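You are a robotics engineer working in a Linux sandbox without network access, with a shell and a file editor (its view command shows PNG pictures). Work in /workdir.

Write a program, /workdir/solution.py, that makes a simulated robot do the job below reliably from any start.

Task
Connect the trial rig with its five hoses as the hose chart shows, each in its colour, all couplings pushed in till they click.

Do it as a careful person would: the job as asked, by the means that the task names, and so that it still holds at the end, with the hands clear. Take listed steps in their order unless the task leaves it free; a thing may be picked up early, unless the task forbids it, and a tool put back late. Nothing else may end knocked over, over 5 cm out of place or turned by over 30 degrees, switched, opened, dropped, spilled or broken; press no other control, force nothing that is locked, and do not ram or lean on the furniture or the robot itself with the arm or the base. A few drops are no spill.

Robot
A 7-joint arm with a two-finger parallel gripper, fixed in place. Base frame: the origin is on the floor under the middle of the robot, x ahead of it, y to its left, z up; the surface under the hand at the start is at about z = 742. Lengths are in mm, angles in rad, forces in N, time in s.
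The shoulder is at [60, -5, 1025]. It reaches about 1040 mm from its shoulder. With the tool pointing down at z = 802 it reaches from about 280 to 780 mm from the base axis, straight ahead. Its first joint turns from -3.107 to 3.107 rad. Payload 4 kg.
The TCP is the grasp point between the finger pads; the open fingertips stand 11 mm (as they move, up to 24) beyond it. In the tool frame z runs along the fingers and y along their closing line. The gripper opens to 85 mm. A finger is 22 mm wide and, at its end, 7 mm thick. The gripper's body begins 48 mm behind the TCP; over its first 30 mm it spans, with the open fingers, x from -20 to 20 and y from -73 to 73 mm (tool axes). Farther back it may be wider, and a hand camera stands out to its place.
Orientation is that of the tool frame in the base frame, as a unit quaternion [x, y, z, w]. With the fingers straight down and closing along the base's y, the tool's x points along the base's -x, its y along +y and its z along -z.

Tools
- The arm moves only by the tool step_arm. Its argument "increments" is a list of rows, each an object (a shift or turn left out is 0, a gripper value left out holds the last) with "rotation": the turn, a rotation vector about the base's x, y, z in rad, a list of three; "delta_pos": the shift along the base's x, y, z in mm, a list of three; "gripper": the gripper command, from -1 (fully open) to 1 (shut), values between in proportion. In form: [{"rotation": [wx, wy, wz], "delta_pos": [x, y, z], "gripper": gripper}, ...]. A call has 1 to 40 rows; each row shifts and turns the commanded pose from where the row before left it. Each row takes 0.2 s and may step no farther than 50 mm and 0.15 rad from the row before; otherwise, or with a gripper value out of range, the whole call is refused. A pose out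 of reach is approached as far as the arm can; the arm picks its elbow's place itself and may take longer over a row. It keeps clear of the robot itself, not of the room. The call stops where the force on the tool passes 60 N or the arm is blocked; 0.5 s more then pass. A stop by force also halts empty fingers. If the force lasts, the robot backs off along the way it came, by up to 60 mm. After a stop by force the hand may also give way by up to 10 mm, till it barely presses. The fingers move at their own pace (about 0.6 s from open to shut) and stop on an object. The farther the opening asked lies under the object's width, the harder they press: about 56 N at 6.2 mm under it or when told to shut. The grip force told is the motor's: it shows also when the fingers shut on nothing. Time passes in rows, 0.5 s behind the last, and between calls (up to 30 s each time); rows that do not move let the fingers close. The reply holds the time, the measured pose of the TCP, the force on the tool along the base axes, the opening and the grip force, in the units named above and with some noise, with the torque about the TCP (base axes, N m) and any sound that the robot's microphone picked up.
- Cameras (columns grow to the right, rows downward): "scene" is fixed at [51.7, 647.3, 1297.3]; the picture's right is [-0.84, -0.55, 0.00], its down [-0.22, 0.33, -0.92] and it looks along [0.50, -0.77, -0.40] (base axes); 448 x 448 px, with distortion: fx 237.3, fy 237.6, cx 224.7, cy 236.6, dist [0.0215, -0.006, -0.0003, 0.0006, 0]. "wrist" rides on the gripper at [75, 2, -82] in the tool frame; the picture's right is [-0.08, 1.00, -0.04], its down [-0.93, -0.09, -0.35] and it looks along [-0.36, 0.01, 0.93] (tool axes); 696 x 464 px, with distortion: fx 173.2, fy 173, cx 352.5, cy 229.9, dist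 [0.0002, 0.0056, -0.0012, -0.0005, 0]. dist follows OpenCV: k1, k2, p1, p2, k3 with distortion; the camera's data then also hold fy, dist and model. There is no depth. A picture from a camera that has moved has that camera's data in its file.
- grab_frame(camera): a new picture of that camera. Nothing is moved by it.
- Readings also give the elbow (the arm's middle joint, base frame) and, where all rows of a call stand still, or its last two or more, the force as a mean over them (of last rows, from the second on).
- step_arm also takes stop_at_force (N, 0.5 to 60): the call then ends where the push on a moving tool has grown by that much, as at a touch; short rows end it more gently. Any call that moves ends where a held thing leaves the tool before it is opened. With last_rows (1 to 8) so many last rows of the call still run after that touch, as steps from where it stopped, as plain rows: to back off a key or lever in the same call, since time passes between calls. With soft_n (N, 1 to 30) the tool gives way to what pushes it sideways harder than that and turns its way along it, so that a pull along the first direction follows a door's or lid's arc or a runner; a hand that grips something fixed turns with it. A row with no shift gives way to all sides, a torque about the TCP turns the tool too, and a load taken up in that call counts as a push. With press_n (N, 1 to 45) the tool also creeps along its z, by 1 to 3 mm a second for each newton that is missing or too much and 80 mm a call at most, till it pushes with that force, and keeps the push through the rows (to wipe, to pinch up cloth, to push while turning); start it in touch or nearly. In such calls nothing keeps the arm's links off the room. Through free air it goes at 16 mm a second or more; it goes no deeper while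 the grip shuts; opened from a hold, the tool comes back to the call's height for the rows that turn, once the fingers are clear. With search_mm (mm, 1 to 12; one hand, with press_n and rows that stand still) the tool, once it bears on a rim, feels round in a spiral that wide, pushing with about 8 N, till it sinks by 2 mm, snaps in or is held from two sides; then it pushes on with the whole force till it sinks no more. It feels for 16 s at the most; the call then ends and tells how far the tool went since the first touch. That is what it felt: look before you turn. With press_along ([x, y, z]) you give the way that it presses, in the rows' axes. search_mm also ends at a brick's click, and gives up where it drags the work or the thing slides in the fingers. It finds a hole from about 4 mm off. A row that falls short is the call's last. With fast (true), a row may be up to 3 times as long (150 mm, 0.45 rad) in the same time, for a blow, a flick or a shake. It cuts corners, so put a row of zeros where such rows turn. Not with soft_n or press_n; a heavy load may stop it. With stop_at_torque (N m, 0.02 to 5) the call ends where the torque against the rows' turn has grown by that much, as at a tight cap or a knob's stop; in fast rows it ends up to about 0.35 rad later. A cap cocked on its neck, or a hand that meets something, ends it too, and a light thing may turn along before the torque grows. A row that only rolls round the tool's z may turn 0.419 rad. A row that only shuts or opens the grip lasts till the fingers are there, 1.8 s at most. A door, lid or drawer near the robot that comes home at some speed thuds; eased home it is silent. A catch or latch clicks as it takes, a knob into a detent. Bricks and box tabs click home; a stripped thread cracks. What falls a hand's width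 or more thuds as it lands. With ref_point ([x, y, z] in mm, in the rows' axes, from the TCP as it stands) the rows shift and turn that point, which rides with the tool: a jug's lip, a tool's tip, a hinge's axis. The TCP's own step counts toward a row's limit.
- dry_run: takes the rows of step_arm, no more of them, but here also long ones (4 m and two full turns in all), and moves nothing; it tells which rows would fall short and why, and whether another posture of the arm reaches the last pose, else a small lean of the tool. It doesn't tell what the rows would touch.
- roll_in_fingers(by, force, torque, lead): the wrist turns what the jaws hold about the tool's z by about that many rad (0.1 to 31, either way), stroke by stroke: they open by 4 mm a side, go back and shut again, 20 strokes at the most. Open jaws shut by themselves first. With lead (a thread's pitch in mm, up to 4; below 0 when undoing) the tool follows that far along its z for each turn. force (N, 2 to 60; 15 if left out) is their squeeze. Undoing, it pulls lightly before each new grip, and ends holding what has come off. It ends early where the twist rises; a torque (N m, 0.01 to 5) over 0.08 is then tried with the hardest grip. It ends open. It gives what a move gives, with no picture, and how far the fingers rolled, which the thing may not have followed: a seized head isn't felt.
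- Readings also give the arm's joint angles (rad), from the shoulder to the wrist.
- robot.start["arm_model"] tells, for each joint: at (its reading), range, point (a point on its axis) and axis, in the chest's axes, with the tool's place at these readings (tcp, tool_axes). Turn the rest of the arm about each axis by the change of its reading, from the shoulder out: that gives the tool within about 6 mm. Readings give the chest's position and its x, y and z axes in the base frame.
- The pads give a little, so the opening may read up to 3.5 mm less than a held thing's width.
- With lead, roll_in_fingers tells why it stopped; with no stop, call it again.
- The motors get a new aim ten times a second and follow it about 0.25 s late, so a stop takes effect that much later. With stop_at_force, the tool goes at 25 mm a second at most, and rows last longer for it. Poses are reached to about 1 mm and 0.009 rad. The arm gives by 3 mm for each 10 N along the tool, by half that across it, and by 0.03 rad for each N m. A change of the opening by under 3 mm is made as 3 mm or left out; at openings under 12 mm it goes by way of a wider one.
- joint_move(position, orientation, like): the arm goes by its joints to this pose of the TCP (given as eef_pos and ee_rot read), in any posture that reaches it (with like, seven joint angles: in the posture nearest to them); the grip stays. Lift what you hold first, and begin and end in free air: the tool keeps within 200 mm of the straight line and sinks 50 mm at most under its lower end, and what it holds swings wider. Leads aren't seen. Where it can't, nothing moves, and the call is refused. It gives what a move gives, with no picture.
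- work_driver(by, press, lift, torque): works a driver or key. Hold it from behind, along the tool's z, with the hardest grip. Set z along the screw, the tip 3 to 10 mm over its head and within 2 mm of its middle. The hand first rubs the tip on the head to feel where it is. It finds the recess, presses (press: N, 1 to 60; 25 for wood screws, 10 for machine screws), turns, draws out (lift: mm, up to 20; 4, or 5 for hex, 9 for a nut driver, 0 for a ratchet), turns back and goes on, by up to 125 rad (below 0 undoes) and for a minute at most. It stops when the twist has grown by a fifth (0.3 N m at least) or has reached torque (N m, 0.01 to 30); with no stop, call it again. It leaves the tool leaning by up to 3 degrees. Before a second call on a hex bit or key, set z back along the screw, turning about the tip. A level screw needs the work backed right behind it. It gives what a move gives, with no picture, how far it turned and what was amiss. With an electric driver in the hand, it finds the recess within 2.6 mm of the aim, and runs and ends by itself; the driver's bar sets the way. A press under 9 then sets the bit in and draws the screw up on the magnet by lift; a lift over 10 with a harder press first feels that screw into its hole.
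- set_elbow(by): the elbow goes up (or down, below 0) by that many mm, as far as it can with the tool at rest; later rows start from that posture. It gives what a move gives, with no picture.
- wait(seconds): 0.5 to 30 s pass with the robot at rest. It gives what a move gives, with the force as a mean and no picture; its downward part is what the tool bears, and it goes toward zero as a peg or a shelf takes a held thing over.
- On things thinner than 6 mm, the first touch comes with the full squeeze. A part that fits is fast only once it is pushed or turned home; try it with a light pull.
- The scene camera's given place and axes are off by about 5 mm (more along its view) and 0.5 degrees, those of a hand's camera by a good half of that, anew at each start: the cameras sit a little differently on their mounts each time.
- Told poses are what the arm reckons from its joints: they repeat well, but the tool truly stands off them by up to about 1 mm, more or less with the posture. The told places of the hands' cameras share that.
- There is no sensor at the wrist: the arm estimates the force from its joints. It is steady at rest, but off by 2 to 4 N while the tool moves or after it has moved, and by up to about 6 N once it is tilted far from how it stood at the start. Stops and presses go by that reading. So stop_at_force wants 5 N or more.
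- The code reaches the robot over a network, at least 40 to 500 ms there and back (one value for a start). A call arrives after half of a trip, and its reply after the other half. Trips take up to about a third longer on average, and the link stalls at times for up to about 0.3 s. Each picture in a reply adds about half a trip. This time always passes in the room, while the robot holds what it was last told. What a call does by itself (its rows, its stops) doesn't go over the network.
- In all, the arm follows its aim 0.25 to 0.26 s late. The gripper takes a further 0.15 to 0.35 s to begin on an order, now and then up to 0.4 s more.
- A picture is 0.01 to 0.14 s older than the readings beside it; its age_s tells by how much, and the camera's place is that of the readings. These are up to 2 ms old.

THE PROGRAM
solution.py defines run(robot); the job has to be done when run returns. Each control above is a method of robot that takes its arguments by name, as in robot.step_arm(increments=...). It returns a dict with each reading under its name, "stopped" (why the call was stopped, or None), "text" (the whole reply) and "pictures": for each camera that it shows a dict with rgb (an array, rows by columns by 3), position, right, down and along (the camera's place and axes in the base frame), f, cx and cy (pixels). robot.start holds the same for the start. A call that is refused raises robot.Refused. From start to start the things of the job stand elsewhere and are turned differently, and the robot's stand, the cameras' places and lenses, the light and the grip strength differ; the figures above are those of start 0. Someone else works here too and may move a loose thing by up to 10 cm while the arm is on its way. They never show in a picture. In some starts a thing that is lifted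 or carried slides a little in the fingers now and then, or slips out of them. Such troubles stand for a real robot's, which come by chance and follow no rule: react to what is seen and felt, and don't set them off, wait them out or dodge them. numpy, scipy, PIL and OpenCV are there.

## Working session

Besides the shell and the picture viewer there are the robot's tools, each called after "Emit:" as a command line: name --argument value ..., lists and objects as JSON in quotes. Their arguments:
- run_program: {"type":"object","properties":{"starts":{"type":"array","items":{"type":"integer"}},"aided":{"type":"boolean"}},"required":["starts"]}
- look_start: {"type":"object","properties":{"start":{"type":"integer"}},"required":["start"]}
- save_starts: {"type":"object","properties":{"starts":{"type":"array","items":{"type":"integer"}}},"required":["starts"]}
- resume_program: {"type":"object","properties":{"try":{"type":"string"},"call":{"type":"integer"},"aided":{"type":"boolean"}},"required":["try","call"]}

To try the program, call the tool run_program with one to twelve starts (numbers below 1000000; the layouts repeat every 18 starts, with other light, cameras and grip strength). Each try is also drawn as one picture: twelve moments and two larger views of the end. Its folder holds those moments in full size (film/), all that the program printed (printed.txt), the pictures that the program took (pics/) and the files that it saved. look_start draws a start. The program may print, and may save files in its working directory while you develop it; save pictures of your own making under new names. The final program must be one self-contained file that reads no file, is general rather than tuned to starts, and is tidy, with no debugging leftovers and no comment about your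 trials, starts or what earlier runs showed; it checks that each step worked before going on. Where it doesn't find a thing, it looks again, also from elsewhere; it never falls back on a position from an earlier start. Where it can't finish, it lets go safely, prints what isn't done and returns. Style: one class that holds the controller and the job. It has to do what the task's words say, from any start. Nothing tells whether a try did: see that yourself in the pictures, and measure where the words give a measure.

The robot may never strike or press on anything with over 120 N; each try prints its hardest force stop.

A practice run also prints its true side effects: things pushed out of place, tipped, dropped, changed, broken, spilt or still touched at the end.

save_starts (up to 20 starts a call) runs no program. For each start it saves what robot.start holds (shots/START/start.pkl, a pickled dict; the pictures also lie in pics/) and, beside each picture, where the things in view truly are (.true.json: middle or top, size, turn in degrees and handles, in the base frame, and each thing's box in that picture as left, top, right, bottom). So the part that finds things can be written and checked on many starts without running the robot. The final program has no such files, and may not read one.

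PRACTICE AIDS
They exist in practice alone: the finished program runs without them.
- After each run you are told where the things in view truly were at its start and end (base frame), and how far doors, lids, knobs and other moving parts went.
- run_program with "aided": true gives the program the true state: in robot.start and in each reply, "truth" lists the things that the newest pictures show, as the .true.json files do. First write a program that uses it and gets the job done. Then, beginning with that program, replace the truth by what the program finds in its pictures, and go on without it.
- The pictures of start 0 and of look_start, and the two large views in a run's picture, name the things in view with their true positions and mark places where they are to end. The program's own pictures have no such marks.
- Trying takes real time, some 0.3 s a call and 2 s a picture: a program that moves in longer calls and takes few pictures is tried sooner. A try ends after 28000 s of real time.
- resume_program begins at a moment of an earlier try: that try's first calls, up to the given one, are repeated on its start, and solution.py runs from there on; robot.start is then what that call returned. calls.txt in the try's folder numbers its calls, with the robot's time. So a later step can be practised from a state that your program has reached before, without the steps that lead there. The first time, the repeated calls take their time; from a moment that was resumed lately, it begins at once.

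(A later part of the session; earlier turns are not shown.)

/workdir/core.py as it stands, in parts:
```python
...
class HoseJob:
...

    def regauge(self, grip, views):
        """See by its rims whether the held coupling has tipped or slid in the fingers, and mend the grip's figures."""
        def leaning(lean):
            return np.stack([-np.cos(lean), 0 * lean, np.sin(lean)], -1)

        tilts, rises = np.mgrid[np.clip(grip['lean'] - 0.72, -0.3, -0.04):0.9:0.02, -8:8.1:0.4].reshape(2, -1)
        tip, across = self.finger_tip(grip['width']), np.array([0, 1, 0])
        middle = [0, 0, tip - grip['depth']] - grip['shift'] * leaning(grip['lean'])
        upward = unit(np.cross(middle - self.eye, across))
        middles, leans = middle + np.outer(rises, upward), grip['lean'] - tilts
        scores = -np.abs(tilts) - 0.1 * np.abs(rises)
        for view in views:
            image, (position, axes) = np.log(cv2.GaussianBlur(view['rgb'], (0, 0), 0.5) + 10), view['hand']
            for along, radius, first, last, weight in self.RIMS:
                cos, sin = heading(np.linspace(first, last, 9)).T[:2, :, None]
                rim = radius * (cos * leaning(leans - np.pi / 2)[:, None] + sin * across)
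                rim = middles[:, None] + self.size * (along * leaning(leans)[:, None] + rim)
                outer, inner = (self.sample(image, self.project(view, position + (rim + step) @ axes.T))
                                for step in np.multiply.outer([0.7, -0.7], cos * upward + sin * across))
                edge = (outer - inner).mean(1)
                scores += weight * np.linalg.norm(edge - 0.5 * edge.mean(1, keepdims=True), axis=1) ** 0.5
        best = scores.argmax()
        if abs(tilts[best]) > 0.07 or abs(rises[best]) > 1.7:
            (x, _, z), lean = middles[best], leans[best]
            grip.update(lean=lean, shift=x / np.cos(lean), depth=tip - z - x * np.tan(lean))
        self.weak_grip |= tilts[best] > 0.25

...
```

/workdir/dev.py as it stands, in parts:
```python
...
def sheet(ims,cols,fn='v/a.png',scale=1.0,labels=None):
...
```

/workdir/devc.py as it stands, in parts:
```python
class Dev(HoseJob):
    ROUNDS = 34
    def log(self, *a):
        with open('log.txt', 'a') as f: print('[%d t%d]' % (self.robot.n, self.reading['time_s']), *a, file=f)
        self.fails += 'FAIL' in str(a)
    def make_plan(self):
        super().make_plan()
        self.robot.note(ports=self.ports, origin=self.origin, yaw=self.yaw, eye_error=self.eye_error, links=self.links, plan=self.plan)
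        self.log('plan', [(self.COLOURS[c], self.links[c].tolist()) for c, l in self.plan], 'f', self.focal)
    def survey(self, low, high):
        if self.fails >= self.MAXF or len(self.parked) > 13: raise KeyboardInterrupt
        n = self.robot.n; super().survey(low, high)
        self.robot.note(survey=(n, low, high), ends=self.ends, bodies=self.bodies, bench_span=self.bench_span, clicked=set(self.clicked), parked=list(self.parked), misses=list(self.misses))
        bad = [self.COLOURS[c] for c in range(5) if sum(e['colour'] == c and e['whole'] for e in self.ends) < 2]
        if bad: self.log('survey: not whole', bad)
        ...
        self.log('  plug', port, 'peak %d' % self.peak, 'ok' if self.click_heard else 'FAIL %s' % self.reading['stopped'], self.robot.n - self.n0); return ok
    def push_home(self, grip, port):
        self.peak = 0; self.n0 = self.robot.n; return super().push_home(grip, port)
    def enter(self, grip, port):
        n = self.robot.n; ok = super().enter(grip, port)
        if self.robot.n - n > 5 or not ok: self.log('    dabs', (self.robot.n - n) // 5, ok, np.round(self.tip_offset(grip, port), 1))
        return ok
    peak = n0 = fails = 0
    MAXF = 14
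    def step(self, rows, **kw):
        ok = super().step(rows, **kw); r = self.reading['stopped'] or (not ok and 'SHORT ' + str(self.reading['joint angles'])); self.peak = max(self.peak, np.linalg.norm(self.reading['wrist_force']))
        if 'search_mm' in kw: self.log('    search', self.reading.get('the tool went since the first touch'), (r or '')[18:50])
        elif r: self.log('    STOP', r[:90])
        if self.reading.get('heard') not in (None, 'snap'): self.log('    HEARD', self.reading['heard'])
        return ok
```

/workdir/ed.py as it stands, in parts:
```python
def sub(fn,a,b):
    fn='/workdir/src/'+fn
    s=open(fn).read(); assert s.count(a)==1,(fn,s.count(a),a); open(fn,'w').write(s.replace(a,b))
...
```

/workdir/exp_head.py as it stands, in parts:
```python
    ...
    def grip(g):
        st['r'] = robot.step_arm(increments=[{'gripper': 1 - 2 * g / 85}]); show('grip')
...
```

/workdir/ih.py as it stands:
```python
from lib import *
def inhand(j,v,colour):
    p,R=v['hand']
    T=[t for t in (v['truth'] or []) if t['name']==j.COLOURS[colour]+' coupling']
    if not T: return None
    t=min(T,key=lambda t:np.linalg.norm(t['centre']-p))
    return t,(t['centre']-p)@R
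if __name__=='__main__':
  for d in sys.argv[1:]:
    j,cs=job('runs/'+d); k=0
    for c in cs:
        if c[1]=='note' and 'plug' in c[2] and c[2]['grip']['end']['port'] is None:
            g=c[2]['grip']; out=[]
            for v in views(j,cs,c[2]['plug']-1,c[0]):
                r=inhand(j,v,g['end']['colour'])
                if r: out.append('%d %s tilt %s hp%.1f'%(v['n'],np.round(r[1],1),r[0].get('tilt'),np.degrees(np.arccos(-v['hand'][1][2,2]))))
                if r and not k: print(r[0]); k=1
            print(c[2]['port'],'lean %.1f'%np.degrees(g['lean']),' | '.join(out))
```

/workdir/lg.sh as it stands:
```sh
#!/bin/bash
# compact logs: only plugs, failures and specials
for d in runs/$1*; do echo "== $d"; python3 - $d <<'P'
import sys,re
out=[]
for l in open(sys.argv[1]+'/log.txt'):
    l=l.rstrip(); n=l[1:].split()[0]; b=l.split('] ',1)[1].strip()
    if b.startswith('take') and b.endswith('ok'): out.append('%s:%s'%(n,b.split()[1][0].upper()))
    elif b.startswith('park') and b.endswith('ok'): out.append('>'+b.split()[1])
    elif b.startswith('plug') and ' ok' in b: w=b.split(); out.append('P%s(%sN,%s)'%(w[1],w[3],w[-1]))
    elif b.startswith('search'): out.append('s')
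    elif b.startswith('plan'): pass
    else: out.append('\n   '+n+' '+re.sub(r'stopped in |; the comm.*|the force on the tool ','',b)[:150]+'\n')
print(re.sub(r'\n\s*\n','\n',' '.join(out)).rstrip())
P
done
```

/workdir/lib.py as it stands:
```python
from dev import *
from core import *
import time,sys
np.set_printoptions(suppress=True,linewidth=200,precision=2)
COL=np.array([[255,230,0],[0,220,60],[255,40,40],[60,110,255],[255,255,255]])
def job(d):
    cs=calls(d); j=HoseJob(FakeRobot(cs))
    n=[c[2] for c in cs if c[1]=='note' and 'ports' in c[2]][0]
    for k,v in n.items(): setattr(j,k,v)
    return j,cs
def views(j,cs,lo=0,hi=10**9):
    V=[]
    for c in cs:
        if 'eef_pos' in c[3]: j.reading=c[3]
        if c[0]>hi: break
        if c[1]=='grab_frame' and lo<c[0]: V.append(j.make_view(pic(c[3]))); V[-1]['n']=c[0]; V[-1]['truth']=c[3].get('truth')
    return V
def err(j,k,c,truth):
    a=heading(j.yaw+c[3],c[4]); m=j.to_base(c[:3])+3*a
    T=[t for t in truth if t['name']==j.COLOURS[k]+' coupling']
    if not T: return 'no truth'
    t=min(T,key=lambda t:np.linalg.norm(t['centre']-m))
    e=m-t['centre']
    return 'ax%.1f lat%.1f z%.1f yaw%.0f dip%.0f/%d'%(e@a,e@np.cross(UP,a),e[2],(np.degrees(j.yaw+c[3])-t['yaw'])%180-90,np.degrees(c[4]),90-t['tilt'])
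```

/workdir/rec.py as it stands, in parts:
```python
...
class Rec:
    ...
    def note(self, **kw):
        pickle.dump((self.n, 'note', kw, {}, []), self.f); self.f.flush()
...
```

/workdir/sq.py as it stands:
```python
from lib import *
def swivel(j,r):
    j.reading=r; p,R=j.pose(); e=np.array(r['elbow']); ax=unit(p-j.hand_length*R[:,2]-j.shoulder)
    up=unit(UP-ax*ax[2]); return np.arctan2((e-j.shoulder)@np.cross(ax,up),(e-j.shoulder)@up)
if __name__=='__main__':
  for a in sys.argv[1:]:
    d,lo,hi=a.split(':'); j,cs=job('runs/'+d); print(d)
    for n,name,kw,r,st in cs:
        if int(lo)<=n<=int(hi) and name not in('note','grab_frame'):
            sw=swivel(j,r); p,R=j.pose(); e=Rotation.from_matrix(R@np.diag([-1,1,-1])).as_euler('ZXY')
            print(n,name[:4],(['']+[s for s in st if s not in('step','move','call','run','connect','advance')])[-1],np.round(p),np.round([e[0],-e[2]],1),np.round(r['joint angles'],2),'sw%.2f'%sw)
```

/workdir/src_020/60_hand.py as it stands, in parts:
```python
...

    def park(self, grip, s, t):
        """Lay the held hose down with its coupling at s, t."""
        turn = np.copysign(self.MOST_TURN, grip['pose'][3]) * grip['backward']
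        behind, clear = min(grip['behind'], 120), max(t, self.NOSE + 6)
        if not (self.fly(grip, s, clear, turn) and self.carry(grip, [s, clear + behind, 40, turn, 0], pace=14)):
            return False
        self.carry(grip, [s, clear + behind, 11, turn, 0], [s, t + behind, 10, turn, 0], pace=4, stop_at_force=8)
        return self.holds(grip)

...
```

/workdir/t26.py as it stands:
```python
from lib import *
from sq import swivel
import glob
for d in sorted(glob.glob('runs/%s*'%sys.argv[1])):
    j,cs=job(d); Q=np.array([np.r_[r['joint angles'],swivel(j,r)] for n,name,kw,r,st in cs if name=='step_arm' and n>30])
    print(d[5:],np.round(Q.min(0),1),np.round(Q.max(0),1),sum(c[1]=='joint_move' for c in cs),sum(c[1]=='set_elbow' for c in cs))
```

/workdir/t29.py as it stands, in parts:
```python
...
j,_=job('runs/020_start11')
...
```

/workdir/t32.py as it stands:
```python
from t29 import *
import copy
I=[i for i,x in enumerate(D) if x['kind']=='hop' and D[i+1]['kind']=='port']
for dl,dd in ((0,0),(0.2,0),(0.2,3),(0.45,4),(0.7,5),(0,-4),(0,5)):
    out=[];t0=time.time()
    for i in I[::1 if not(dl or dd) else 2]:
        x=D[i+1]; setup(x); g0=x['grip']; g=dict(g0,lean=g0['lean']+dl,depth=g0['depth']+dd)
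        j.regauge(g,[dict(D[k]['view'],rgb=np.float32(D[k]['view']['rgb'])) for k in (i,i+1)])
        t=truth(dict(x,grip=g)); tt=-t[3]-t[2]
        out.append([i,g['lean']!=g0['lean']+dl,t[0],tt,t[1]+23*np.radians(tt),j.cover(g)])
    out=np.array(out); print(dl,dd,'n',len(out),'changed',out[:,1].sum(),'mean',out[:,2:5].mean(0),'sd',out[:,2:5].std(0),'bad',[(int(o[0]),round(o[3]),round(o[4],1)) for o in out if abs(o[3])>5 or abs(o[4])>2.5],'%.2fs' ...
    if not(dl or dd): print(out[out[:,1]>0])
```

```bash
cd /workdir && python3 - <<'E'
from ed import *
sub('50_grip.py','tilts, rises = np.mgrid[-0.3:0.9:0.02, -8:8.1:0.4].reshape(2, -1)',"tilts, rises = np.mgrid[np.clip(grip['lean'] - 0.72, -0.3, -0.04):0.9:0.02, -8:8.1:0.4].reshape(2, -1)")
s=open('devc.py').read()
s=s.replace("""    def park(self, grip, s, t):
        ok = super().park(grip, s, t);""","""    def regauge(self, grip, views):
        old = dict(grip); super().regauge(grip, views)
        self.robot.note(regauge=old, grip=grip)
        if old['depth'] != grip['depth']: self.log('    regauge', ' '.join('%s %.2f>%.2f' % (k, old[k], grip[k]) for k in ('lean', 'shift', 'depth')))
    def park(self, grip, s, t, wholly):
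        ok = super().park(grip, s, t, wholly);""").replace('ROUNDS = 26','ROUNDS = 34').replace('MAXF = 6','MAXF = 14').replace('len(self.parked) > 10','len(self.parked) > 13')
open('devc.py','w').write(s)
E
cat > e6.py <<'E'
class E6(Dev):
    forced = 0
    def fly(self, grip, s, t, wholly, turn=0.0):
        self.wholly = wholly
        return super().fly(grip, s, t, wholly, turn)
    def bring(self, grip, port):
        ok = super().bring(grip, port)
        if ok and self.wholly and round(self.focal * 10) % 4 == 0 and self.forced < 7:
            self.weak_grip = True; self.forced += 1; self.fails -= 1; self.log('    forced weak'); return False
        return ok
def run(robot):
    t = time.time(); j = E6(Rec(robot))
    try: j.run()
    except KeyboardInterrupt: print('aborted')
    print('clicked', len(j.clicked), 'parked', len(j.parked), 'misses', len(j.misses), 'wall', round(time.time() - t))
E
python3 build.py; timeout 500 python3 t32.py | cut -c1-200 | grep -v '^ *\['; python3 build.py rec.py devc.py e6.py && python3 -c "import solution"; python3 -m pyflakes core.py 2>&1 | head
```

```text
0 0 n 61 changed 8.0 mean [-0.29 -0.12 -0.08] sd [0.72 1.3  0.88] bad [(18, -5, np.float64(-2.5)), (189, -4, np.float64(-3.0))] 0.04s
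0.2 0 n 31 changed 30.0 mean [-0.65  0.16  0.12] sd [0.69 2.75 1.49] bad [(97, 12, np.float64(6.1)), (189, 7, np.float64(2.3))] 0.04s
0.2 3 n 31 changed 31.0 mean [ 1.29  0.2  -1.23] sd [0.7  1.79 1.12] bad [(103, -2, np.float64(-3.1)), (116, -2, np.float64(-2.8)), (156, 0, np.float64(-2.8)), (189, 7, np.float64(1.4))] 0.04s
0.45 4 n 31 changed 31.0 mean [ 1.79  1.32 -1.1 ] sd [0.75 5.05 1.7 ] bad [(97, 27, np.float64(6.4)), (103, -1, np.float64(-2.9)), (156, 0, np.float64(-2.9)), (189, 7, np.float64(1.6))] 0.04s
0.7 5 n 31 changed 28.0 mean [ 2.57 14.03  3.44] sd [ 0.77 18.79  7.46] bad [(9, 38, np.float64(10.9)), (15, 40, np.float64(11.5)), (68, -2, np.float64(-3.0)), (74, -1, np.float64(-2.5)), (97, 36, np.
0 -4 n 31 changed 27.0 mean [-3.07 -1.65  0.79] sd [0.77 1.04 0.99] bad [(15, 0, np.float64(2.7)), (183, 1, np.float64(2.6))] 0.04s
0 5 n 31 changed 16.0 mean [ 2.86  0.46 -2.2 ] sd [0.73 1.44 0.94] bad [(15, -1, np.float64(-2.6)), (49, -2, np.float64(-2.6)), (55, 0, np.float64(-2.5)), (62, 0, np.float64(-2.5)), (68, -2, np.float6
python3.13: No module named pyflakes
```

Emit:
run_program --starts '[108,109,110,112,115,116,117,119,122,123]' --aided true

```text
start 108: the program ran to its end; ended at 1106 s after 703 calls; force stops 0; side effects: none; picture: runs/021_start108/film.png
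truly, at the start (base frame, mm): yellow hose middle [728.0, 116.0, 746.0]; yellow coupling middle [836.0, 87.0, 751.0], turned -126.0 degrees; yellow coupling middle [744.0, 1.0, 751.0], turned -155.0 degrees; green hose middle [551.0, 29.0, 746.0]; green coupling middle [654.0, -12.0, 751.0], turned -127.0 degrees; green coupling middle [571.0, -76.0, 751.0], turned -150.0 degrees; red hose middle [520.0, -142.0, 746.0]; red coupling middle [622.0, -145.0, 751.0], turned -109.0 degrees; red coupling middle [602.0, -202.0, 751.0], turned -109.0 degrees; blue hose middle [421.0, -209.0, 746.0]; blue coupling middle [527.0, -228.0, 751.0], turned -118.0 degrees; blue coupling middle [475.0, -297.0, 751.0], turned -124.0 degrees; white hose middle [317.0, -340.0, 746.0]; white coupling middle [419.0, -356.0, 751.0], turned -117.0 degrees; white coupling middle [366.0, -437.0, 751.0], turned -145.0 degrees
truly, at the end (base frame, mm): yellow hose middle [724.0, 10.0, 774.0]; yellow coupling middle [858.0, 34.0, 781.0], turned -133.0 degrees; yellow coupling middle [708.0, -126.0, 781.0], turned -133.0 degrees; green hose middle [669.0, -40.0, 766.0]; green coupling middle [793.0, -35.0, 781.0], turned -133.0 degrees; green coupling middle [672.0, -163.0, 781.0], turned -134.0 degrees; red hose middle [472.0, -241.0, 768.0]; red coupling middle [586.0, -254.0, 781.0], turned -132.0 degrees; red coupling middle [491.0, -356.0, 781.0], turned -134.0 degrees; blue hose middle [628.0, -87.0, 770.0]; blue coupling middle [757.0, -73.0, 781.0], turned -133.0 degrees; blue coupling middle [622.0, -216.0, 781.0], turned -134.0 degrees; white hose middle [422.0, -306.0, 772.0]; white coupling middle [551.0, -291.0, 781.0], turned -133.0 degrees; white coupling middle [415.0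, -435.0, 781.0], turned -134.0 degrees
clicked 10 parked 3 misses 0 wall 1480

start 109: the program ran to its end; ended at 1814 s after 1083 calls; force stops 0; side effects: none; picture: runs/021_start109/film.png
truly, at the start (base frame, mm): yellow hose middle [354.0, 472.0, 741.0]; yellow coupling middle [426.0, 560.0, 745.0], turned -57.0 degrees; yellow coupling middle [461.0, 447.0, 745.0], turned -83.0 degrees; green hose middle [433.0, 353.0, 741.0]; green coupling middle [532.0, 379.0, 745.0], turned -89.0 degrees; green coupling middle [524.0, 341.0, 745.0], turned -78.0 degrees; red hose middle [347.0, 211.0, 741.0]; red coupling middle [439.0, 274.0, 745.0], turned -72.0 degrees; red coupling middle [444.0, 156.0, 745.0], turned -103.0 degrees; blue hose middle [411.0, 75.0, 743.0]; blue coupling middle [510.0, 106.0, 745.0], turned -88.0 degrees; blue coupling middle [504.0, 38.0, 745.0], turned -94.0 degrees; white hose middle [417.0, 13.0, 743.0]; white coupling middle [515.0, -5.0, 746.0], turned -119.0 degrees; white coupling middle [488.0, -62.0, 745.0], turned -120.0 degrees
truly, at the end (base frame, mm): yellow hose middle [486.0, 442.0, 769.0]; yellow coupling middle [568.0, 550.0, 775.0], turned -90.0 degrees; yellow coupling middle [565.0, 331.0, 776.0], turned -92.0 degrees; green hose middle [471.0, 86.0, 760.0]; green coupling middle [563.0, 155.0, 775.0], turned -90.0 degrees; green coupling middle [562.0, 15.0, 775.0], turned -91.0 degrees; red hose middle [481.0, 307.0, 765.0]; red coupling middle [566.0, 404.0, 775.0], turned -89.0 degrees; red coupling middle [564.0, 206.0, 775.0], turned -91.0 degrees; blue hose middle [478.0, 368.0, 761.0]; blue coupling middle [567.0, 455.0, 775.0], turned -90.0 degrees; blue coupling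 middle [565.0, 280.0, 775.0], turned -92.0 degrees; white hose middle [477.0, 6.0, 767.0]; white coupling middle [563.0, 104.0, 775.0], turned -91.0 degrees; white coupling middle [560.0, -95.0, 775.0], turned -92.0 degrees
clicked 10 parked 4 misses 7 wall 2263

start 110: the program ran to its end; ended at 1590 s after 946 calls; force stops 0; side effects: none; picture: runs/021_start110/film.png
truly, at the start (base frame, mm): yellow hose middle [367.0, 316.0, 734.0]; yellow coupling middle [456.0, 359.0, 744.0], turned -83.0 degrees; yellow coupling middle [468.0, 288.0, 744.0], turned -99.0 degrees; green hose middle [399.0, 171.0, 741.0]; green coupling middle [499.0, 178.0, 744.0], turned -104.0 degrees; green coupling middle [484.0, 114.0, 744.0], turned -107.0 degrees; red hose middle [502.0, 157.0, 739.0]; red coupling middle [601.0, 137.0, 744.0], turned -119.0 degrees; red coupling middle [573.0, 84.0, 744.0], turned -119.0 degrees; blue hose middle [479.0, -93.0, 745.0]; blue coupling middle [576.0, -95.0, 744.0], turned -112.0 degrees; blue coupling middle [567.0, -114.0, 744.0], turned -75.0 degrees; white hose middle [423.0, -145.0, 743.0]; white coupling middle [519.0, -167.0, 745.0], turned -118.0 degrees; white coupling middle [495.0, -213.0, 744.0], turned -105.0 degrees
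truly, at the end (base frame, mm): yellow hose middle [578.0, 295.0, 768.0]; yellow coupling middle [670.0, 395.0, 774.0], turned -94.0 degrees; yellow coupling middle [647.0, 177.0, 774.0], turned -97.0 degrees; green hose middle [560.0, 161.0, 764.0]; green coupling middle [655.0, 250.0, 774.0], turned -95.0 degrees; green coupling middle [633.0, 53.0, 774.0], turned -98.0 degrees; red hose middle [529.0, -57.0, 759.0]; red coupling middle [627.0, 2.0, 774.0], turned -96.0 degrees; red coupling middle [612.0, -136.0, 774.0], turned -97.0 degrees; blue hose middle [565.0, 223.0, 765.0]; blue coupling middle [641.0, 126.0, 774.0], turned 83.0 degrees; blue coupling middle [660.0, 301.0, 774.0], turned 85.0 degrees; white hose middle [528.0, -136.0, 764.0]; white coupling middle [621.0, -48.0, 774.0], turned -96.0 degrees
clicked 10 parked 9 misses 1 wall 2029

start 112: the program ran to its end; ended at 1428 s after 774 calls; force stops 0; side effects: none; picture: runs/021_start112/film.png
truly, at the start (base frame, mm): yellow hose middle [528.0, 464.0, 736.0]; yellow coupling middle [630.0, 428.0, 740.0], turned -128.0 degrees; yellow coupling middle [552.0, 356.0, 740.0], turned -151.0 degrees; green hose middle [568.0, 225.0, 736.0]; green coupling middle [645.0, 306.0, 740.0], turned -66.0 degrees; green coupling middle [671.0, 211.0, 740.0], turned -66.0 degrees; red hose middle [539.0, 96.0, 736.0]; red coupling middle [637.0, 125.0, 740.0], turned -91.0 degrees; red coupling middle [635.0, 65.0, 740.0], turned -91.0 degrees; blue hose middle [505.0, -11.0, 736.0]; blue coupling middle [598.0, 29.0, 740.0], turned -84.0 degrees; blue coupling middle [604.0, -31.0, 740.0], turned -84.0 degrees; white hose middle [597.0, -44.0, 739.0]; white coupling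 middle [650.0, -129.0, 740.0], turned -167.0 degrees; white coupling middle [598.0, -144.0, 740.0], turned -161.0 degrees
truly, at the end (base frame, mm): yellow hose middle [607.0, 336.0, 764.0]; yellow coupling middle [693.0, 442.0, 771.0], turned -90.0 degrees; yellow coupling middle [684.0, 224.0, 771.0], turned -93.0 degrees; green hose middle [598.0, 203.0, 760.0]; green coupling middle [687.0, 295.0, 771.0], turned -92.0 degrees; green coupling middle [679.0, 100.0, 771.0], turned -94.0 degrees; red hose middle [582.0, -19.0, 757.0]; red coupling middle [677.0, 47.0, 771.0], turned -91.0 degrees; red coupling middle [672.0, -92.0, 771.0], turned -92.0 degrees; blue hose middle [598.0, 263.0, 756.0]; blue coupling middle [689.0, 349.0, 771.0], turned -92.0 degrees; blue coupling middle [682.0, 171.0, 771.0], turned -93.0 degrees; white hose middle [586.0, -100.0, 761.0]; white coupling middle [675.0, -5.0, 771.0], turned -91.0 degrees; white coupling middle [668.0, -202.0, 771.0], turned -94.0 degrees
clicked 10 parked 5 misses 0 wall 1796

start 115: the program ran to its end; ended at 2070 s after 1044 calls; force stops 0; side effects: none; picture: runs/021_start115/film.png
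truly, at the start (base frame, mm): yellow hose middle [389.0, 471.0, 734.0]; yellow coupling middle [456.0, 545.0, 739.0], turned -65.0 degrees; yellow coupling middle [484.0, 504.0, 739.0], turned -52.0 degrees; green hose middle [485.0, 378.0, 734.0]; green coupling middle [586.0, 387.0, 739.0], turned -103.0 degrees; green coupling middle [573.0, 328.0, 739.0], turned -102.0 degrees; red hose middle [518.0, 156.0, 734.0]; red coupling middle [614.0, 194.0, 739.0], turned -86.0 degrees; red coupling middle [618.0, 134.0, 739.0], turned -86.0 degrees; blue hose middle [556.0, 38.0, 734.0]; blue coupling middle [652.0, 32.0, 739.0], turned -127.0 degrees; blue coupling middle [640.0, -8.0, 739.0], turned -86.0 degrees; white hose middle [487.0, -131.0, 734.0]; white coupling middle [573.0, -87.0, 739.0], turned -78.0 degrees; white coupling middle [584.0, -115.0, 739.0], turned -66.0 degrees
truly, at the end (base frame, mm): yellow hose middle [553.0, 400.0, 763.0]; yellow coupling middle [623.0, 517.0, 770.0], turned -82.0 degrees; yellow coupling middle [647.0, 301.0, 770.0], turned -84.0 degrees; green hose middle [564.0, 265.0, 759.0]; green coupling middle [639.0, 371.0, 771.0], turned -82.0 degrees; green coupling middle [660.0, 178.0, 770.0], turned -84.0 degrees; red hose middle [581.0, 47.0, 757.0]; red coupling middle [666.0, 125.0, 770.0], turned -83.0 degrees; red coupling middle [681.0, -14.0, 771.0], turned -85.0 degrees; blue hose middle [556.0, 326.0, 754.0]; blue coupling middle [633.0, 425.0, 770.0], turned -84.0 degrees; blue coupling middle [652.0, 248.0, 770.0], turned -85.0 degrees; white hose middle [597.0, -35.0, 761.0]; white coupling middle [672.0, 72.0, 770.0], turned -84.0 degrees
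clicked 10 parked 8 misses 5 wall 2361

start 116: the program ran to its end; ended at 1546 s after 781 calls; force stops 0; side effects: none; picture: runs/021_start116/film.png
truly, at the start (base frame, mm): yellow hose middle [365.0, 407.0, 751.0]; yellow coupling middle [452.0, 455.0, 755.0], turned -79.0 degrees; yellow coupling middle [465.0, 410.0, 755.0], turned -71.0 degrees; green hose middle [330.0, 299.0, 756.0]; green coupling middle [422.0, 305.0, 756.0], turned 107.0 degrees; green coupling middle [421.0, 277.0, 757.0], turned 66.0 degrees; red hose middle [414.0, 139.0, 751.0]; red coupling middle [496.0, 200.0, 755.0], turned -71.0 degrees; red coupling middle [516.0, 143.0, 755.0], turned -71.0 degrees; blue hose middle [435.0, -57.0, 753.0]; blue coupling middle [489.0, 25.0, 755.0], turned -52.0 degrees; blue coupling middle [528.0, -14.0, 755.0], turned -49.0 degrees; white hose middle [468.0, -93.0, 753.0]; white coupling middle [567.0, -94.0, 756.0], turned -107.0 degrees; white coupling middle [558.0, -130.0, 755.0], turned -95.0 degrees
truly, at the end (base frame, mm): yellow hose middle [458.0, 386.0, 782.0]; yellow coupling middle [529.0, 503.0, 786.0], turned -83.0 degrees; yellow coupling middle [549.0, 286.0, 786.0], turned -85.0 degrees; green hose middle [467.0, 251.0, 779.0]; green coupling middle [561.0, 162.0, 786.0], turned 94.0 degrees; green coupling middle [543.0, 357.0, 786.0], turned 97.0 degrees; red hose middle [480.0, 31.0, 772.0]; red coupling middle [566.0, 110.0, 786.0], turned -84.0 degrees; red coupling middle [579.0, -29.0, 786.0], turned -85.0 degrees; blue hose middle [459.0, 313.0, 772.0]; blue coupling middle [538.0, 410.0, 786.0], turned -83.0 degrees; blue coupling middle [554.0, 233.0, 786.0], turned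 -86.0 degrees; white hose middle [495.0, -48.0, 777.0]; white coupling middle [571.0, 58.0, 786.0], turned -84.0 degrees
clicked 10 parked 4 misses 2 wall 1772

start 117: the program ran to its end; ended at 1174 s after 687 calls; force stops 0; side effects: none; picture: runs/021_start117/film.png
truly, at the start (base frame, mm): yellow hose middle [349.0, 542.0, 743.0]; yellow coupling middle [446.0, 546.0, 748.0], turned -102.0 degrees; yellow coupling middle [442.0, 519.0, 748.0], turned -91.0 degrees; green hose middle [320.0, 408.0, 743.0]; green coupling middle [421.0, 404.0, 748.0], turned -110.0 degrees; green coupling middle [401.0, 347.0, 748.0], turned -110.0 degrees; red hose middle [298.0, 233.0, 743.0]; red coupling middle [393.0, 282.0, 748.0], turned -80.0 degrees; red coupling middle [396.0, 199.0, 748.0], turned -90.0 degrees; blue hose middle [306.0, 93.0, 749.0]; blue coupling middle [391.0, 130.0, 750.0], turned 126.0 degrees; blue coupling middle [396.0, 105.0, 748.0], turned 84.0 degrees; white hose middle [382.0, -10.0, 743.0]; white coupling middle [472.0, 33.0, 748.0], turned -83.0 degrees; white coupling middle [484.0, -22.0, 748.0], turned -80.0 degrees
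truly, at the end (base frame, mm): yellow hose middle [431.0, 467.0, 774.0]; yellow coupling middle [503.0, 583.0, 778.0], turned -84.0 degrees; yellow coupling middle [521.0, 365.0, 778.0], turned -86.0 degrees; green hose middle [431.0, 395.0, 763.0]; green coupling middle [511.0, 489.0, 778.0], turned -85.0 degrees; green coupling middle [524.0, 313.0, 778.0], turned -87.0 degrees; red hose middle [448.0, 113.0, 764.0]; red coupling middle [534.0, 189.0, 778.0], turned -85.0 degrees; red coupling middle [545.0, 50.0, 778.0], turned -85.0 degrees; blue hose middle [439.0, 332.0, 771.0]; blue coupling middle [530.0, 241.0, 778.0], turned 94.0 degrees; blue coupling middle [515.0, 437.0, 778.0], turned 95.0 degrees; white hose middle [462.0, 33.0, 768.0]; white coupling middle [538.0, 138.0, 778.0], turned -85.0 degrees
clicked 10 parked 4 misses 0 wall 1531

start 119: the program ran to its end; ended at 1225 s after 612 calls; force stops 0; side effects: none; picture: runs/021_start119/film.png
truly, at the start (base frame, mm): yellow hose middle [455.0, 540.0, 748.0]; yellow coupling middle [529.0, 471.0, 753.0], turned -151.0 degrees; yellow coupling middle [476.0, 442.0, 752.0], turned -149.0 degrees; green hose middle [402.0, 361.0, 748.0]; green coupling middle [512.0, 399.0, 752.0], turned -90.0 degrees; green coupling middle [469.0, 267.0, 752.0], turned -126.0 degrees; red hose middle [360.0, 192.0, 748.0]; red coupling middle [457.0, 198.0, 752.0], turned -104.0 degrees; red coupling middle [452.0, 157.0, 752.0], turned -93.0 degrees; blue hose middle [469.0, 79.0, 748.0]; blue coupling middle [569.0, 80.0, 753.0], turned -107.0 degrees; blue coupling middle [552.0, 22.0, 752.0], turned -107.0 degrees; white hose middle [420.0, -93.0, 748.0]; white coupling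 middle [494.0, -24.0, 752.0], turned -65.0 degrees; white coupling middle [519.0, -83.0, 752.0], turned -64.0 degrees
truly, at the end (base frame, mm): yellow hose middle [501.0, 393.0, 775.0]; yellow coupling middle [576.0, 505.0, 782.0], turned -86.0 degrees; yellow coupling middle [585.0, 286.0, 782.0], turned -88.0 degrees; green hose middle [503.0, 257.0, 771.0]; green coupling middle [582.0, 360.0, 782.0], turned -86.0 degrees; green coupling middle [590.0, 161.0, 782.0], turned -90.0 degrees; red hose middle [496.0, 320.0, 768.0]; red coupling middle [580.0, 410.0, 781.0], turned -86.0 degrees; red coupling middle [587.0, 236.0, 782.0], turned -89.0 degrees; blue hose middle [505.0, 37.0, 769.0]; blue coupling middle [593.0, 111.0, 782.0], turned -87.0 degrees; blue coupling middle [599.0, -29.0, 782.0], turned -88.0 degrees; white hose middle [516.0, -43.0, 773.0]; white coupling middle [595.0, 61.0, 782.0], turned -87.0 degrees
clicked 10 parked 3 misses 0 wall 1573

start 122: the program ran to its end; ended at 1499 s after 888 calls; force stops 0; side effects: none; picture: runs/021_start122/film.png
truly, at the start (base frame, mm): yellow hose middle [489.0, 503.0, 740.0]; yellow coupling middle [590.0, 514.0, 744.0], turned -101.0 degrees; yellow coupling middle [578.0, 455.0, 744.0], turned -101.0 degrees; green hose middle [443.0, 350.0, 740.0]; green coupling middle [542.0, 389.0, 744.0], turned -87.0 degrees; green coupling middle [537.0, 305.0, 744.0], turned -95.0 degrees; red hose middle [506.0, 169.0, 740.0]; red coupling middle [597.0, 189.0, 744.0], turned -95.0 degrees; red coupling middle [606.0, 163.0, 744.0], turned -80.0 degrees; blue hose middle [463.0, 28.0, 740.0]; blue coupling middle [521.0, 121.0, 744.0], turned -51.0 degrees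; blue coupling middle [574.0, 17.0, 744.0], turned -79.0 degrees; white hose middle [416.0, -62.0, 740.0]; white coupling middle [517.0, -50.0, 744.0], turned -94.0 degrees; white coupling middle [506.0, -97.0, 744.0], turned -94.0 degrees
truly, at the end (base frame, mm): yellow hose middle [548.0, 397.0, 767.0]; yellow coupling middle [624.0, 510.0, 774.0], turned -86.0 degrees; yellow coupling middle [633.0, 291.0, 774.0], turned -88.0 degrees; green hose middle [550.0, 261.0, 763.0]; green coupling middle [630.0, 364.0, 774.0], turned -86.0 degrees; green coupling middle [639.0, 166.0, 774.0], turned -88.0 degrees; red hose middle [552.0, 43.0, 760.0]; red coupling middle [641.0, 115.0, 774.0], turned -87.0 degrees; red coupling middle [647.0, -24.0, 774.0], turned -88.0 degrees; blue hose middle [544.0, 323.0, 759.0]; blue coupling middle [628.0, 415.0, 774.0], turned -86.0 degrees; blue coupling middle [635.0, 240.0, 774.0], turned -89.0 degrees; white hose middle [564.0, -39.0, 765.0]; white coupling middle [643.0, 65.0, 774.0], turned -87.0 degrees; white coupling middle [652.0, -134.0, 774.0], turned -88.0 degrees
clicked 10 parked 3 misses 5 wall 1903

start 123: the program ran to its end; ended at 1084 s after 634 calls; force stops 0; side effects: none; picture: runs/021_start123/film.png
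truly, at the start (base frame, mm): yellow hose middle [411.0, 443.0, 743.0]; yellow coupling middle [493.0, 501.0, 745.0], turned -72.0 degrees; yellow coupling middle [510.0, 454.0, 745.0], turned -67.0 degrees; green hose middle [426.0, 385.0, 743.0]; green coupling middle [522.0, 352.0, 746.0], turned -129.0 degrees; green coupling middle [485.0, 303.0, 745.0], turned -128.0 degrees; red hose middle [467.0, 211.0, 741.0]; red coupling middle [562.0, 241.0, 745.0], turned -90.0 degrees; red coupling middle [567.0, 186.0, 745.0], turned -90.0 degrees; blue hose middle [489.0, 120.0, 741.0]; blue coupling middle [587.0, 91.0, 745.0], turned -124.0 degrees; blue coupling middle [553.0, 41.0, 745.0], turned -124.0 degrees; white hose middle [417.0, -30.0, 741.0]; white coupling middle [511.0, -19.0, 746.0], turned -114.0 degrees; white coupling middle [513.0, -67.0, 745.0], turned -93.0 degrees
truly, at the end (base frame, mm): yellow hose middle [533.0, 430.0, 769.0]; yellow coupling middle [615.0, 539.0, 776.0], turned -88.0 degrees; yellow coupling middle [615.0, 321.0, 776.0], turned -91.0 degrees; green hose middle [530.0, 296.0, 766.0]; green coupling middle [615.0, 393.0, 776.0], turned -90.0 degrees; green coupling middle [614.0, 197.0, 777.0], turned -92.0 degrees; red hose middle [527.0, 357.0, 759.0]; red coupling middle [615.0, 445.0, 776.0], turned -89.0 degrees; red coupling middle [614.0, 269.0, 776.0], turned -92.0 degrees; blue hose middle [521.0, 74.0, 762.0]; blue coupling middle [613.0, 144.0, 776.0], turned -90.0 degrees; blue coupling middle [613.0, 5.0, 776.0], turned -91.0 degrees; white hose middle [529.0, -7.0, 768.0]; white coupling middle [614.0, 93.0, 776.0], turned -90.0 degrees; white coupling middle [613.0, -105.0, 776.0], turned -91.0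 degrees
clicked 10 parked 3 misses 0 wall 1473
```

```bash
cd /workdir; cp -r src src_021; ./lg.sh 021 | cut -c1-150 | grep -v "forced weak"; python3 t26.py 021
```

```text
== runs/021_start108
55:Y >825 96:R >890 135:G P4(29N,6) 192:G P1(27N,7) 247:B P2(34N,10) 308:B P5(33N,11) 366:Y P0(26N,7) 423:Y >56 463:Y P3(26N,6) 517:R P6(28N,6) 571:R 
== runs/021_start109
55:W >590 89:Y >715 124:G >940 166:R >410 207:B 
   214 plug 1 peak 3 FAIL None 214
 >94 255:B 
   262 plug 4 peak 4 FAIL None 262
 >271 302:B 
   309 plug 1 peak 4 FAIL None 309
 >94 349:B 
   356 plug 4 peak 4 FAIL None 356
 >271 396:B P4(33N,9) 452:B P1(28N,7) 507:R 
   515 plug 2 peak 28 FAIL None 52
 >146 555:R P2(37N,11) 614:R 
   619 regauge lean 0.32>0.40 shift -3.00>-4.09 depth 4.50>5.91
 P5(34N,9) 670:Y 
   677 plug 0 peak 34 FAIL None 53
 >0 717:Y 
   744 dabs 4 True [ 0.4 -4.8  0.4]
 P0(33N,10) 791:Y 
   812 dabs 3 True [ 0.1 -3.4 -0.4]
 P3(35N,8) 857:G 
   864 plug 6 peak 35 FAIL None 52
 >395 904:G P8(17N,4) 948:G P6(27N,6) 993:W P9(31N,7) 1042:W P7(35N,9)
== runs/021_start110

   47 survey: not whole ['yellow']
 55:Y >-50 91:G >679 128:R >895 171:W >419 212:W >520 253:W >620 294:B 
   300 STOP row 9: changed by as much as was asked
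 >359 337:B P1(19N,5) 392:B P4(20N,5) 444:G 
   451 regauge lean 0.30>0.22 shift -3.00>-1.65 depth 3.56>2.04
 P2(25N,6) 499:G P5(22N,5) 550:Y P0(19N,5) 605:Y >56 644:Y P3(18N,4) 692:W >590 731:R 
   750 STOP row 3: changed by as much as was asked
   750 plug 8 peak 28 FAIL row 3: changed by as much as was asked
 784:R P8(33N,7) 819:R P6(18N,4) 862:W P9(22N,5) 910:W P7(17N,4)
== runs/021_start112
55:W >680 91:Y >833 131:G >863 170:B P4(14N,4) 221:B P1(27N,7) 274:R >395 313:G P2(24N,6) 367:G 
   383 dabs 2 True [ 0.  -6.6  1.4]
 P5(34N,8) 423:Y P0(32N,9) 
   472 survey: not whole ['yellow']
 508:Y >54 543:Y 
   563 dabs 3 True [-0.2 -5.4 -1.9]
 P3(33N,8) 601:R P6(10N,3) 646:R P8(24N,5) 692:W P9(11N,3) 738:W P7(16N,4)
== runs/021_start115
56:G >810 95:B 
   102 plug 4 peak 3 FAIL None 102
 >272 138:B P4(35N,10) 191:B 
   195 STOP row 12: changed by as much as was asked
 >217 227:B P1(35N,9) 278:R >483 315:G 
   322 plug 2 peak 35 FAIL None 85
 >147 358:G P2(36N,11) 410:G P5(36N,12) 463:Y 
   470 plug 0 peak 36 FAIL None 50
 >0 504:Y P0(34N,14) 560:Y >55 592:Y >55 624:Y >55 656:Y >54 688:Y >55 720:Y 
   735 dabs 2 True [-0.4 -4.7  2.8]
 P3(34N,13) 776:R 
   783 plug 6 peak 34 FAIL None 48
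 >395 815:R P6(36N,10) 863:R P8(34N,7) 909:W 
   917 plug 9 peak 34 FAIL None 43
 >645 951:W P9(35N,15) 1006:W P7(32N,6)
== runs/021_start116
55:Y >40 88:R >775 126:G >414 163:W >929 204:B P1(29N,7) 259:B P4(21N,5) 308:G P2(32N,7) 363:G P5(33N,8) 415:Y P0(19N,5) 470:Y P3(21N,5) 520:R 
   527 regauge lean 0.30>0.28 shift -3.00>-0.71 depth 4.50>2.06
   539 STOP row 4: changed by as much as was asked
   539 plug 8 peak 28 FAIL row 4: changed by as much as was asked
   567 take red [535.  19.  39.] [0. 0.] shi -28.0 beh 0.0 lea 0.6 ope 21.0 gap -1.0 wid -1.0 F0 FAIL None
 600:R P8(33N,7) 642:R P6(23N,5) 692:W P9(25N,5) 745:W P7(18N,4)
== runs/021_start117
55:R >670 91:G P4(30N,7) 141:G P1(21N,6) 189:B >405 224:B 
   232 regauge lean 0.30>0.22 shift -3.00>-3.26 depth 4.37>4.44
 P2(25N,6) 275:B P5(24N,5) 321:Y P0(29N,7) 374:Y >55 408:Y 
   413 regauge lean 0.20>0.28 shift -9.00>-9.18 depth 4.53>5.28
 P3(25N,6) 456:W >805 494:R P6(24N,5) 546:R P8(31N,7) 597:W P9(29N,7) 650:W P7(23N,5)
== runs/021_start119
55:Y >40 91:G >776 129:R P1(26N,7) 182:R P4(12N,3) 227:G P2(19N,5) 278:G P5(5N,2) 318:Y P0(19N,5) 367:Y P3(20N,5) 411:W >590 444:B P6(11N,3) 487:B P8(
== runs/021_start122
77:G >745 115:B 
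   122 plug 4 peak 4 FAIL None 122
 >271 156:B P4(17N,4) 200:B P1(29N,6) 248:R >808 288:G 
   295 plug 2 peak 29 FAIL None 84
 >146 333:G P2(30N,6) 385:G P5(33N,9) 438:Y P0(34N,13) 497:Y 
   502 regauge lean 0.40>0.38 shift -6.00>-7.65 depth 3.34>5.07
   512 dabs 2 True [ 0.  -5.2  2.1]
 P3(31N,6) 553:W >585 592:R 
   599 regauge lean 0.25>0.17 shift -3.00>-2.95 depth 5.69>5.45
   599 plug 8 peak 31 FAIL None 87
 >535 637:R 
   644 plug 6 peak 31 FAIL None 132
 >395 676:R P6(28N,6) 720:R P8(22N,5) 763:W 
   770 plug 9 peak 22 FAIL None 40
 >644 804:W P9(32N,6) 850:W P7(30N,6)
== runs/021_start123
55:Y >660 91:G >895 131:R P4(16N,4) 182:R P1(25N,7) 235:G P2(18N,5) 288:G P5(22N,5) 333:Y P0(22N,6) 384:Y 
   389 regauge lean 0.32>0.46 shift -9.00>-9.54 depth 2.70>4.10
 P3(24N,7) 430:W >590 463:B P8(25N,6) 509:B P6(15N,4) 551:W P9(15N,4) 598:W P7(17N,4)
021_start108 [-2.2  0.4 -1.6  0.4 -2.8 -1.8 -1.9  0.3] [ 0.2  1.3 -0.3  2.1 -1.6 -0.2  0.4  1. ] 1 15
021_start109 [-1.6  0.3 -1.9  0.4 -2.9 -1.8 -2.   0.2] [ 1.   1.4 -0.3  2.2 -1.4 -0.4  0.5  1.6] 1 15
021_start110 [-1.5  0.3 -1.7  0.3 -2.9 -1.8 -2.2  0.2] [ 0.8  1.5 -0.3  2.2 -1.  -0.5  0.5  1.6] 1 13
021_start112 [-1.3  0.5 -1.6  0.3 -2.8 -2.  -2.4  0.3] [ 0.8  1.4 -0.3  1.9 -1.5 -0.5  0.6  1.3] 1 13
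021_start115 [-1.2  0.6 -1.7  0.4 -2.6 -1.8 -2.   0.2] [ 0.9  1.4 -0.2  1.9 -1.6 -0.4  0.4  1.3] 1 9
021_start116 [-1.4  0.3 -1.8  0.4 -3.  -1.8 -1.8  0.2] [ 0.8  1.4 -0.3  2.4 -1.1 -0.4  0.6  1.4] 1 13
021_start117 [-1.5  0.3 -1.8  0.4 -3.  -1.8 -2.3  0.2] [ 1.   1.3 -0.4  2.3 -1.3 -0.4  0.1  1.2] 1 15
021_start119 [-1.4  0.3 -1.6  0.4 -2.9 -1.9 -2.2  0.2] [ 0.9  1.3 -0.3  2.1 -1.6 -0.6  0.2  1.3] 1 11
021_start122 [-1.4  0.4 -1.6  0.4 -2.8 -1.8 -2.1 -0. ] [ 0.9  1.3  0.1  2.1 -1.5 -0.3  0.5  1.2] 1 10
021_start123 [-1.3  0.4 -1.5  0.4 -2.8 -1.8 -2.2 -0.1] [ 0.9  1.3  0.1  2.1 -1.7  0.2  0.4  1.1] 1 13
```

```bash
cd /workdir && grep -E "take yellow" runs/021_start115/log.txt | cut -c1-140; cat t14.py; timeout 200 python3 t14.py 021_start115:592 021_start115:656 2>&1 | tail -30; cat > t33.py <<'E'
from lib import *
from ih import inhand
import glob
for d in sorted(glob.glob('runs/%s*'%sys.argv[1])):
    j,cs=job(d)
    for c in cs:
        if c[1]=='note' and 'regauge' in c[2]:
            v=views(j,cs,c[0]-1,c[0])[0]; r=inhand(j,v,c[2]['grip']['end']['colour']); p,R=v['hand']; o=[]
            if not r: continue
            for g in (c[2]['regauge'],c[2]['grip']):
                axis=np.array([-np.cos(g['lean']),0,np.sin(g['lean'])]); up=np.array([-np.sin(g['lean']),0,-np.cos(g['lean'])])
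                e=r[1]-(np.array([0,0,23.5-g['depth']])-g['shift']*axis+3*axis)
                o.append(np.round([e@axis,e@up,r[0]['tilt']-90-np.degrees(np.arcsin((R@axis)[2]))],1))
            if (o[0]!=o[1]).any() or abs(o[0][2])>4.5: print(d[9:],c[0],j.COLOURS[g['end']['colour']],*o)
E
timeout 300 python3 t33.py 021; python3 - <<'E'
from lib import *
j,cs=job('runs/021_start115')
N=[c[0] for c in cs if c[1]=='grab_frame' and 'still_there' in c[4] and 550<c[0]<725]
ims=[np.uint8(views(j,cs,n-1,n)[0]['rgb'])[::-1,::-1][90:350,218:478] for n in N]
sheet(ims,6,labels=[str(n) for n in N])
E
```

```text
[463 t927] take yellow [-45. 175.   8.] [0.34 0.  ] shi -3.0 beh 0.0 lea 0.3 ope 30.2 gap 13.8 wid 16.6 F67 ok
[504 t1014] take yellow [ 0. 39.  8.] [-0.06  0.  ] shi -3.0 beh 0.0 lea 0.3 ope 30.2 gap 14.6 wid 16.6 F67 ok
[560 t1107] take yellow [61. 13. 10.] [ 0.08 -0.19] shi -25.0 beh 0.0 lea 0.1 ope 13.0 gap 2.5 wid 10.9 F67 ok
[592 t1175] take yellow [57. 12. 10.] [ 0.09 -0.15] shi -25.0 beh 0.0 lea 0.1 ope 23.0 gap 1.1 wid 10.2 F67 ok
[624 t1244] take yellow [57. 12.  9.] [ 0.06 -0.09] shi -25.0 beh 0.0 lea 0.2 ope 23.0 gap 0.6 wid 10.9 F67 ok
[656 t1311] take yellow [58. 14.  9.] [ 0.09 -0.11] shi -25.0 beh 0.0 lea 0.2 ope 23.0 gap 2.3 wid 10.2 F67 ok
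[688 t1375] take yellow [58. 13.  9.] [ 0.04 -0.08] shi -25.0 beh 0.0 lea 0.2 ope 23.0 gap 2.4 wid 10.2 F67 ok
[720 t1442] take yellow [57. 12.  9.] [ 0.13 -0.07] shi -9.0 beh 0.0 lea 0.2 ope 24.2 gap -3.0 wid 16.6 F68 ok
from lib import *
for a in sys.argv[1:]:
    d,n=a.split(':'); j,cs=job('runs/'+d)
    N=[c for c in cs if c[1]=='note' and 'survey' in c[2] and c[0]<=int(n)][-1][2]
    for k,v in N.items():
        if k!='survey': setattr(j,k,v)
    colour,fp=j.undone()[0]; t=time.time(); mv=j.in_the_way(colour); ch=j.best_plug(colour,fp)
    print(a,j.COLOURS[colour],mv,ch and (np.round(ch[0]['pose'],2),{k:round(float(ch[0][k]),1) for k in('shift','lean','opening','gap','depth','cost')},ch[1]),round(time.time()-t,1))
021_start115:592 yellow set() None 0.1
021_start115:656 yellow set() None 0.1
start109 619 red [-0.   0.9 -3. ] [-0.7  0.1  1.6]
start110 451 green [-0.6 -1.8  4. ] [ 0.3 -0.8 -0.5]
start116 527 red [-1.  -3.1  0.4] [ 0.6 -0.8 -0.8]
start117 232 blue [-1.5  1.   4.8] [-1.7  0.6  0.2]
start117 413 yellow [ 0.4 -1.9 -6.2] [ 0.5 -1.6 -1.6]
start122 502 yellow [ 3.5  1.  -0. ] [ 2.5 -0.8 -1.2]
start122 599 red [0.2 0.9 4.8] [0.3 0.7 0.2]
start123 389 yellow [ 2.5 -1.8 -7.5] [ 2.7 -1.   0.5]
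```

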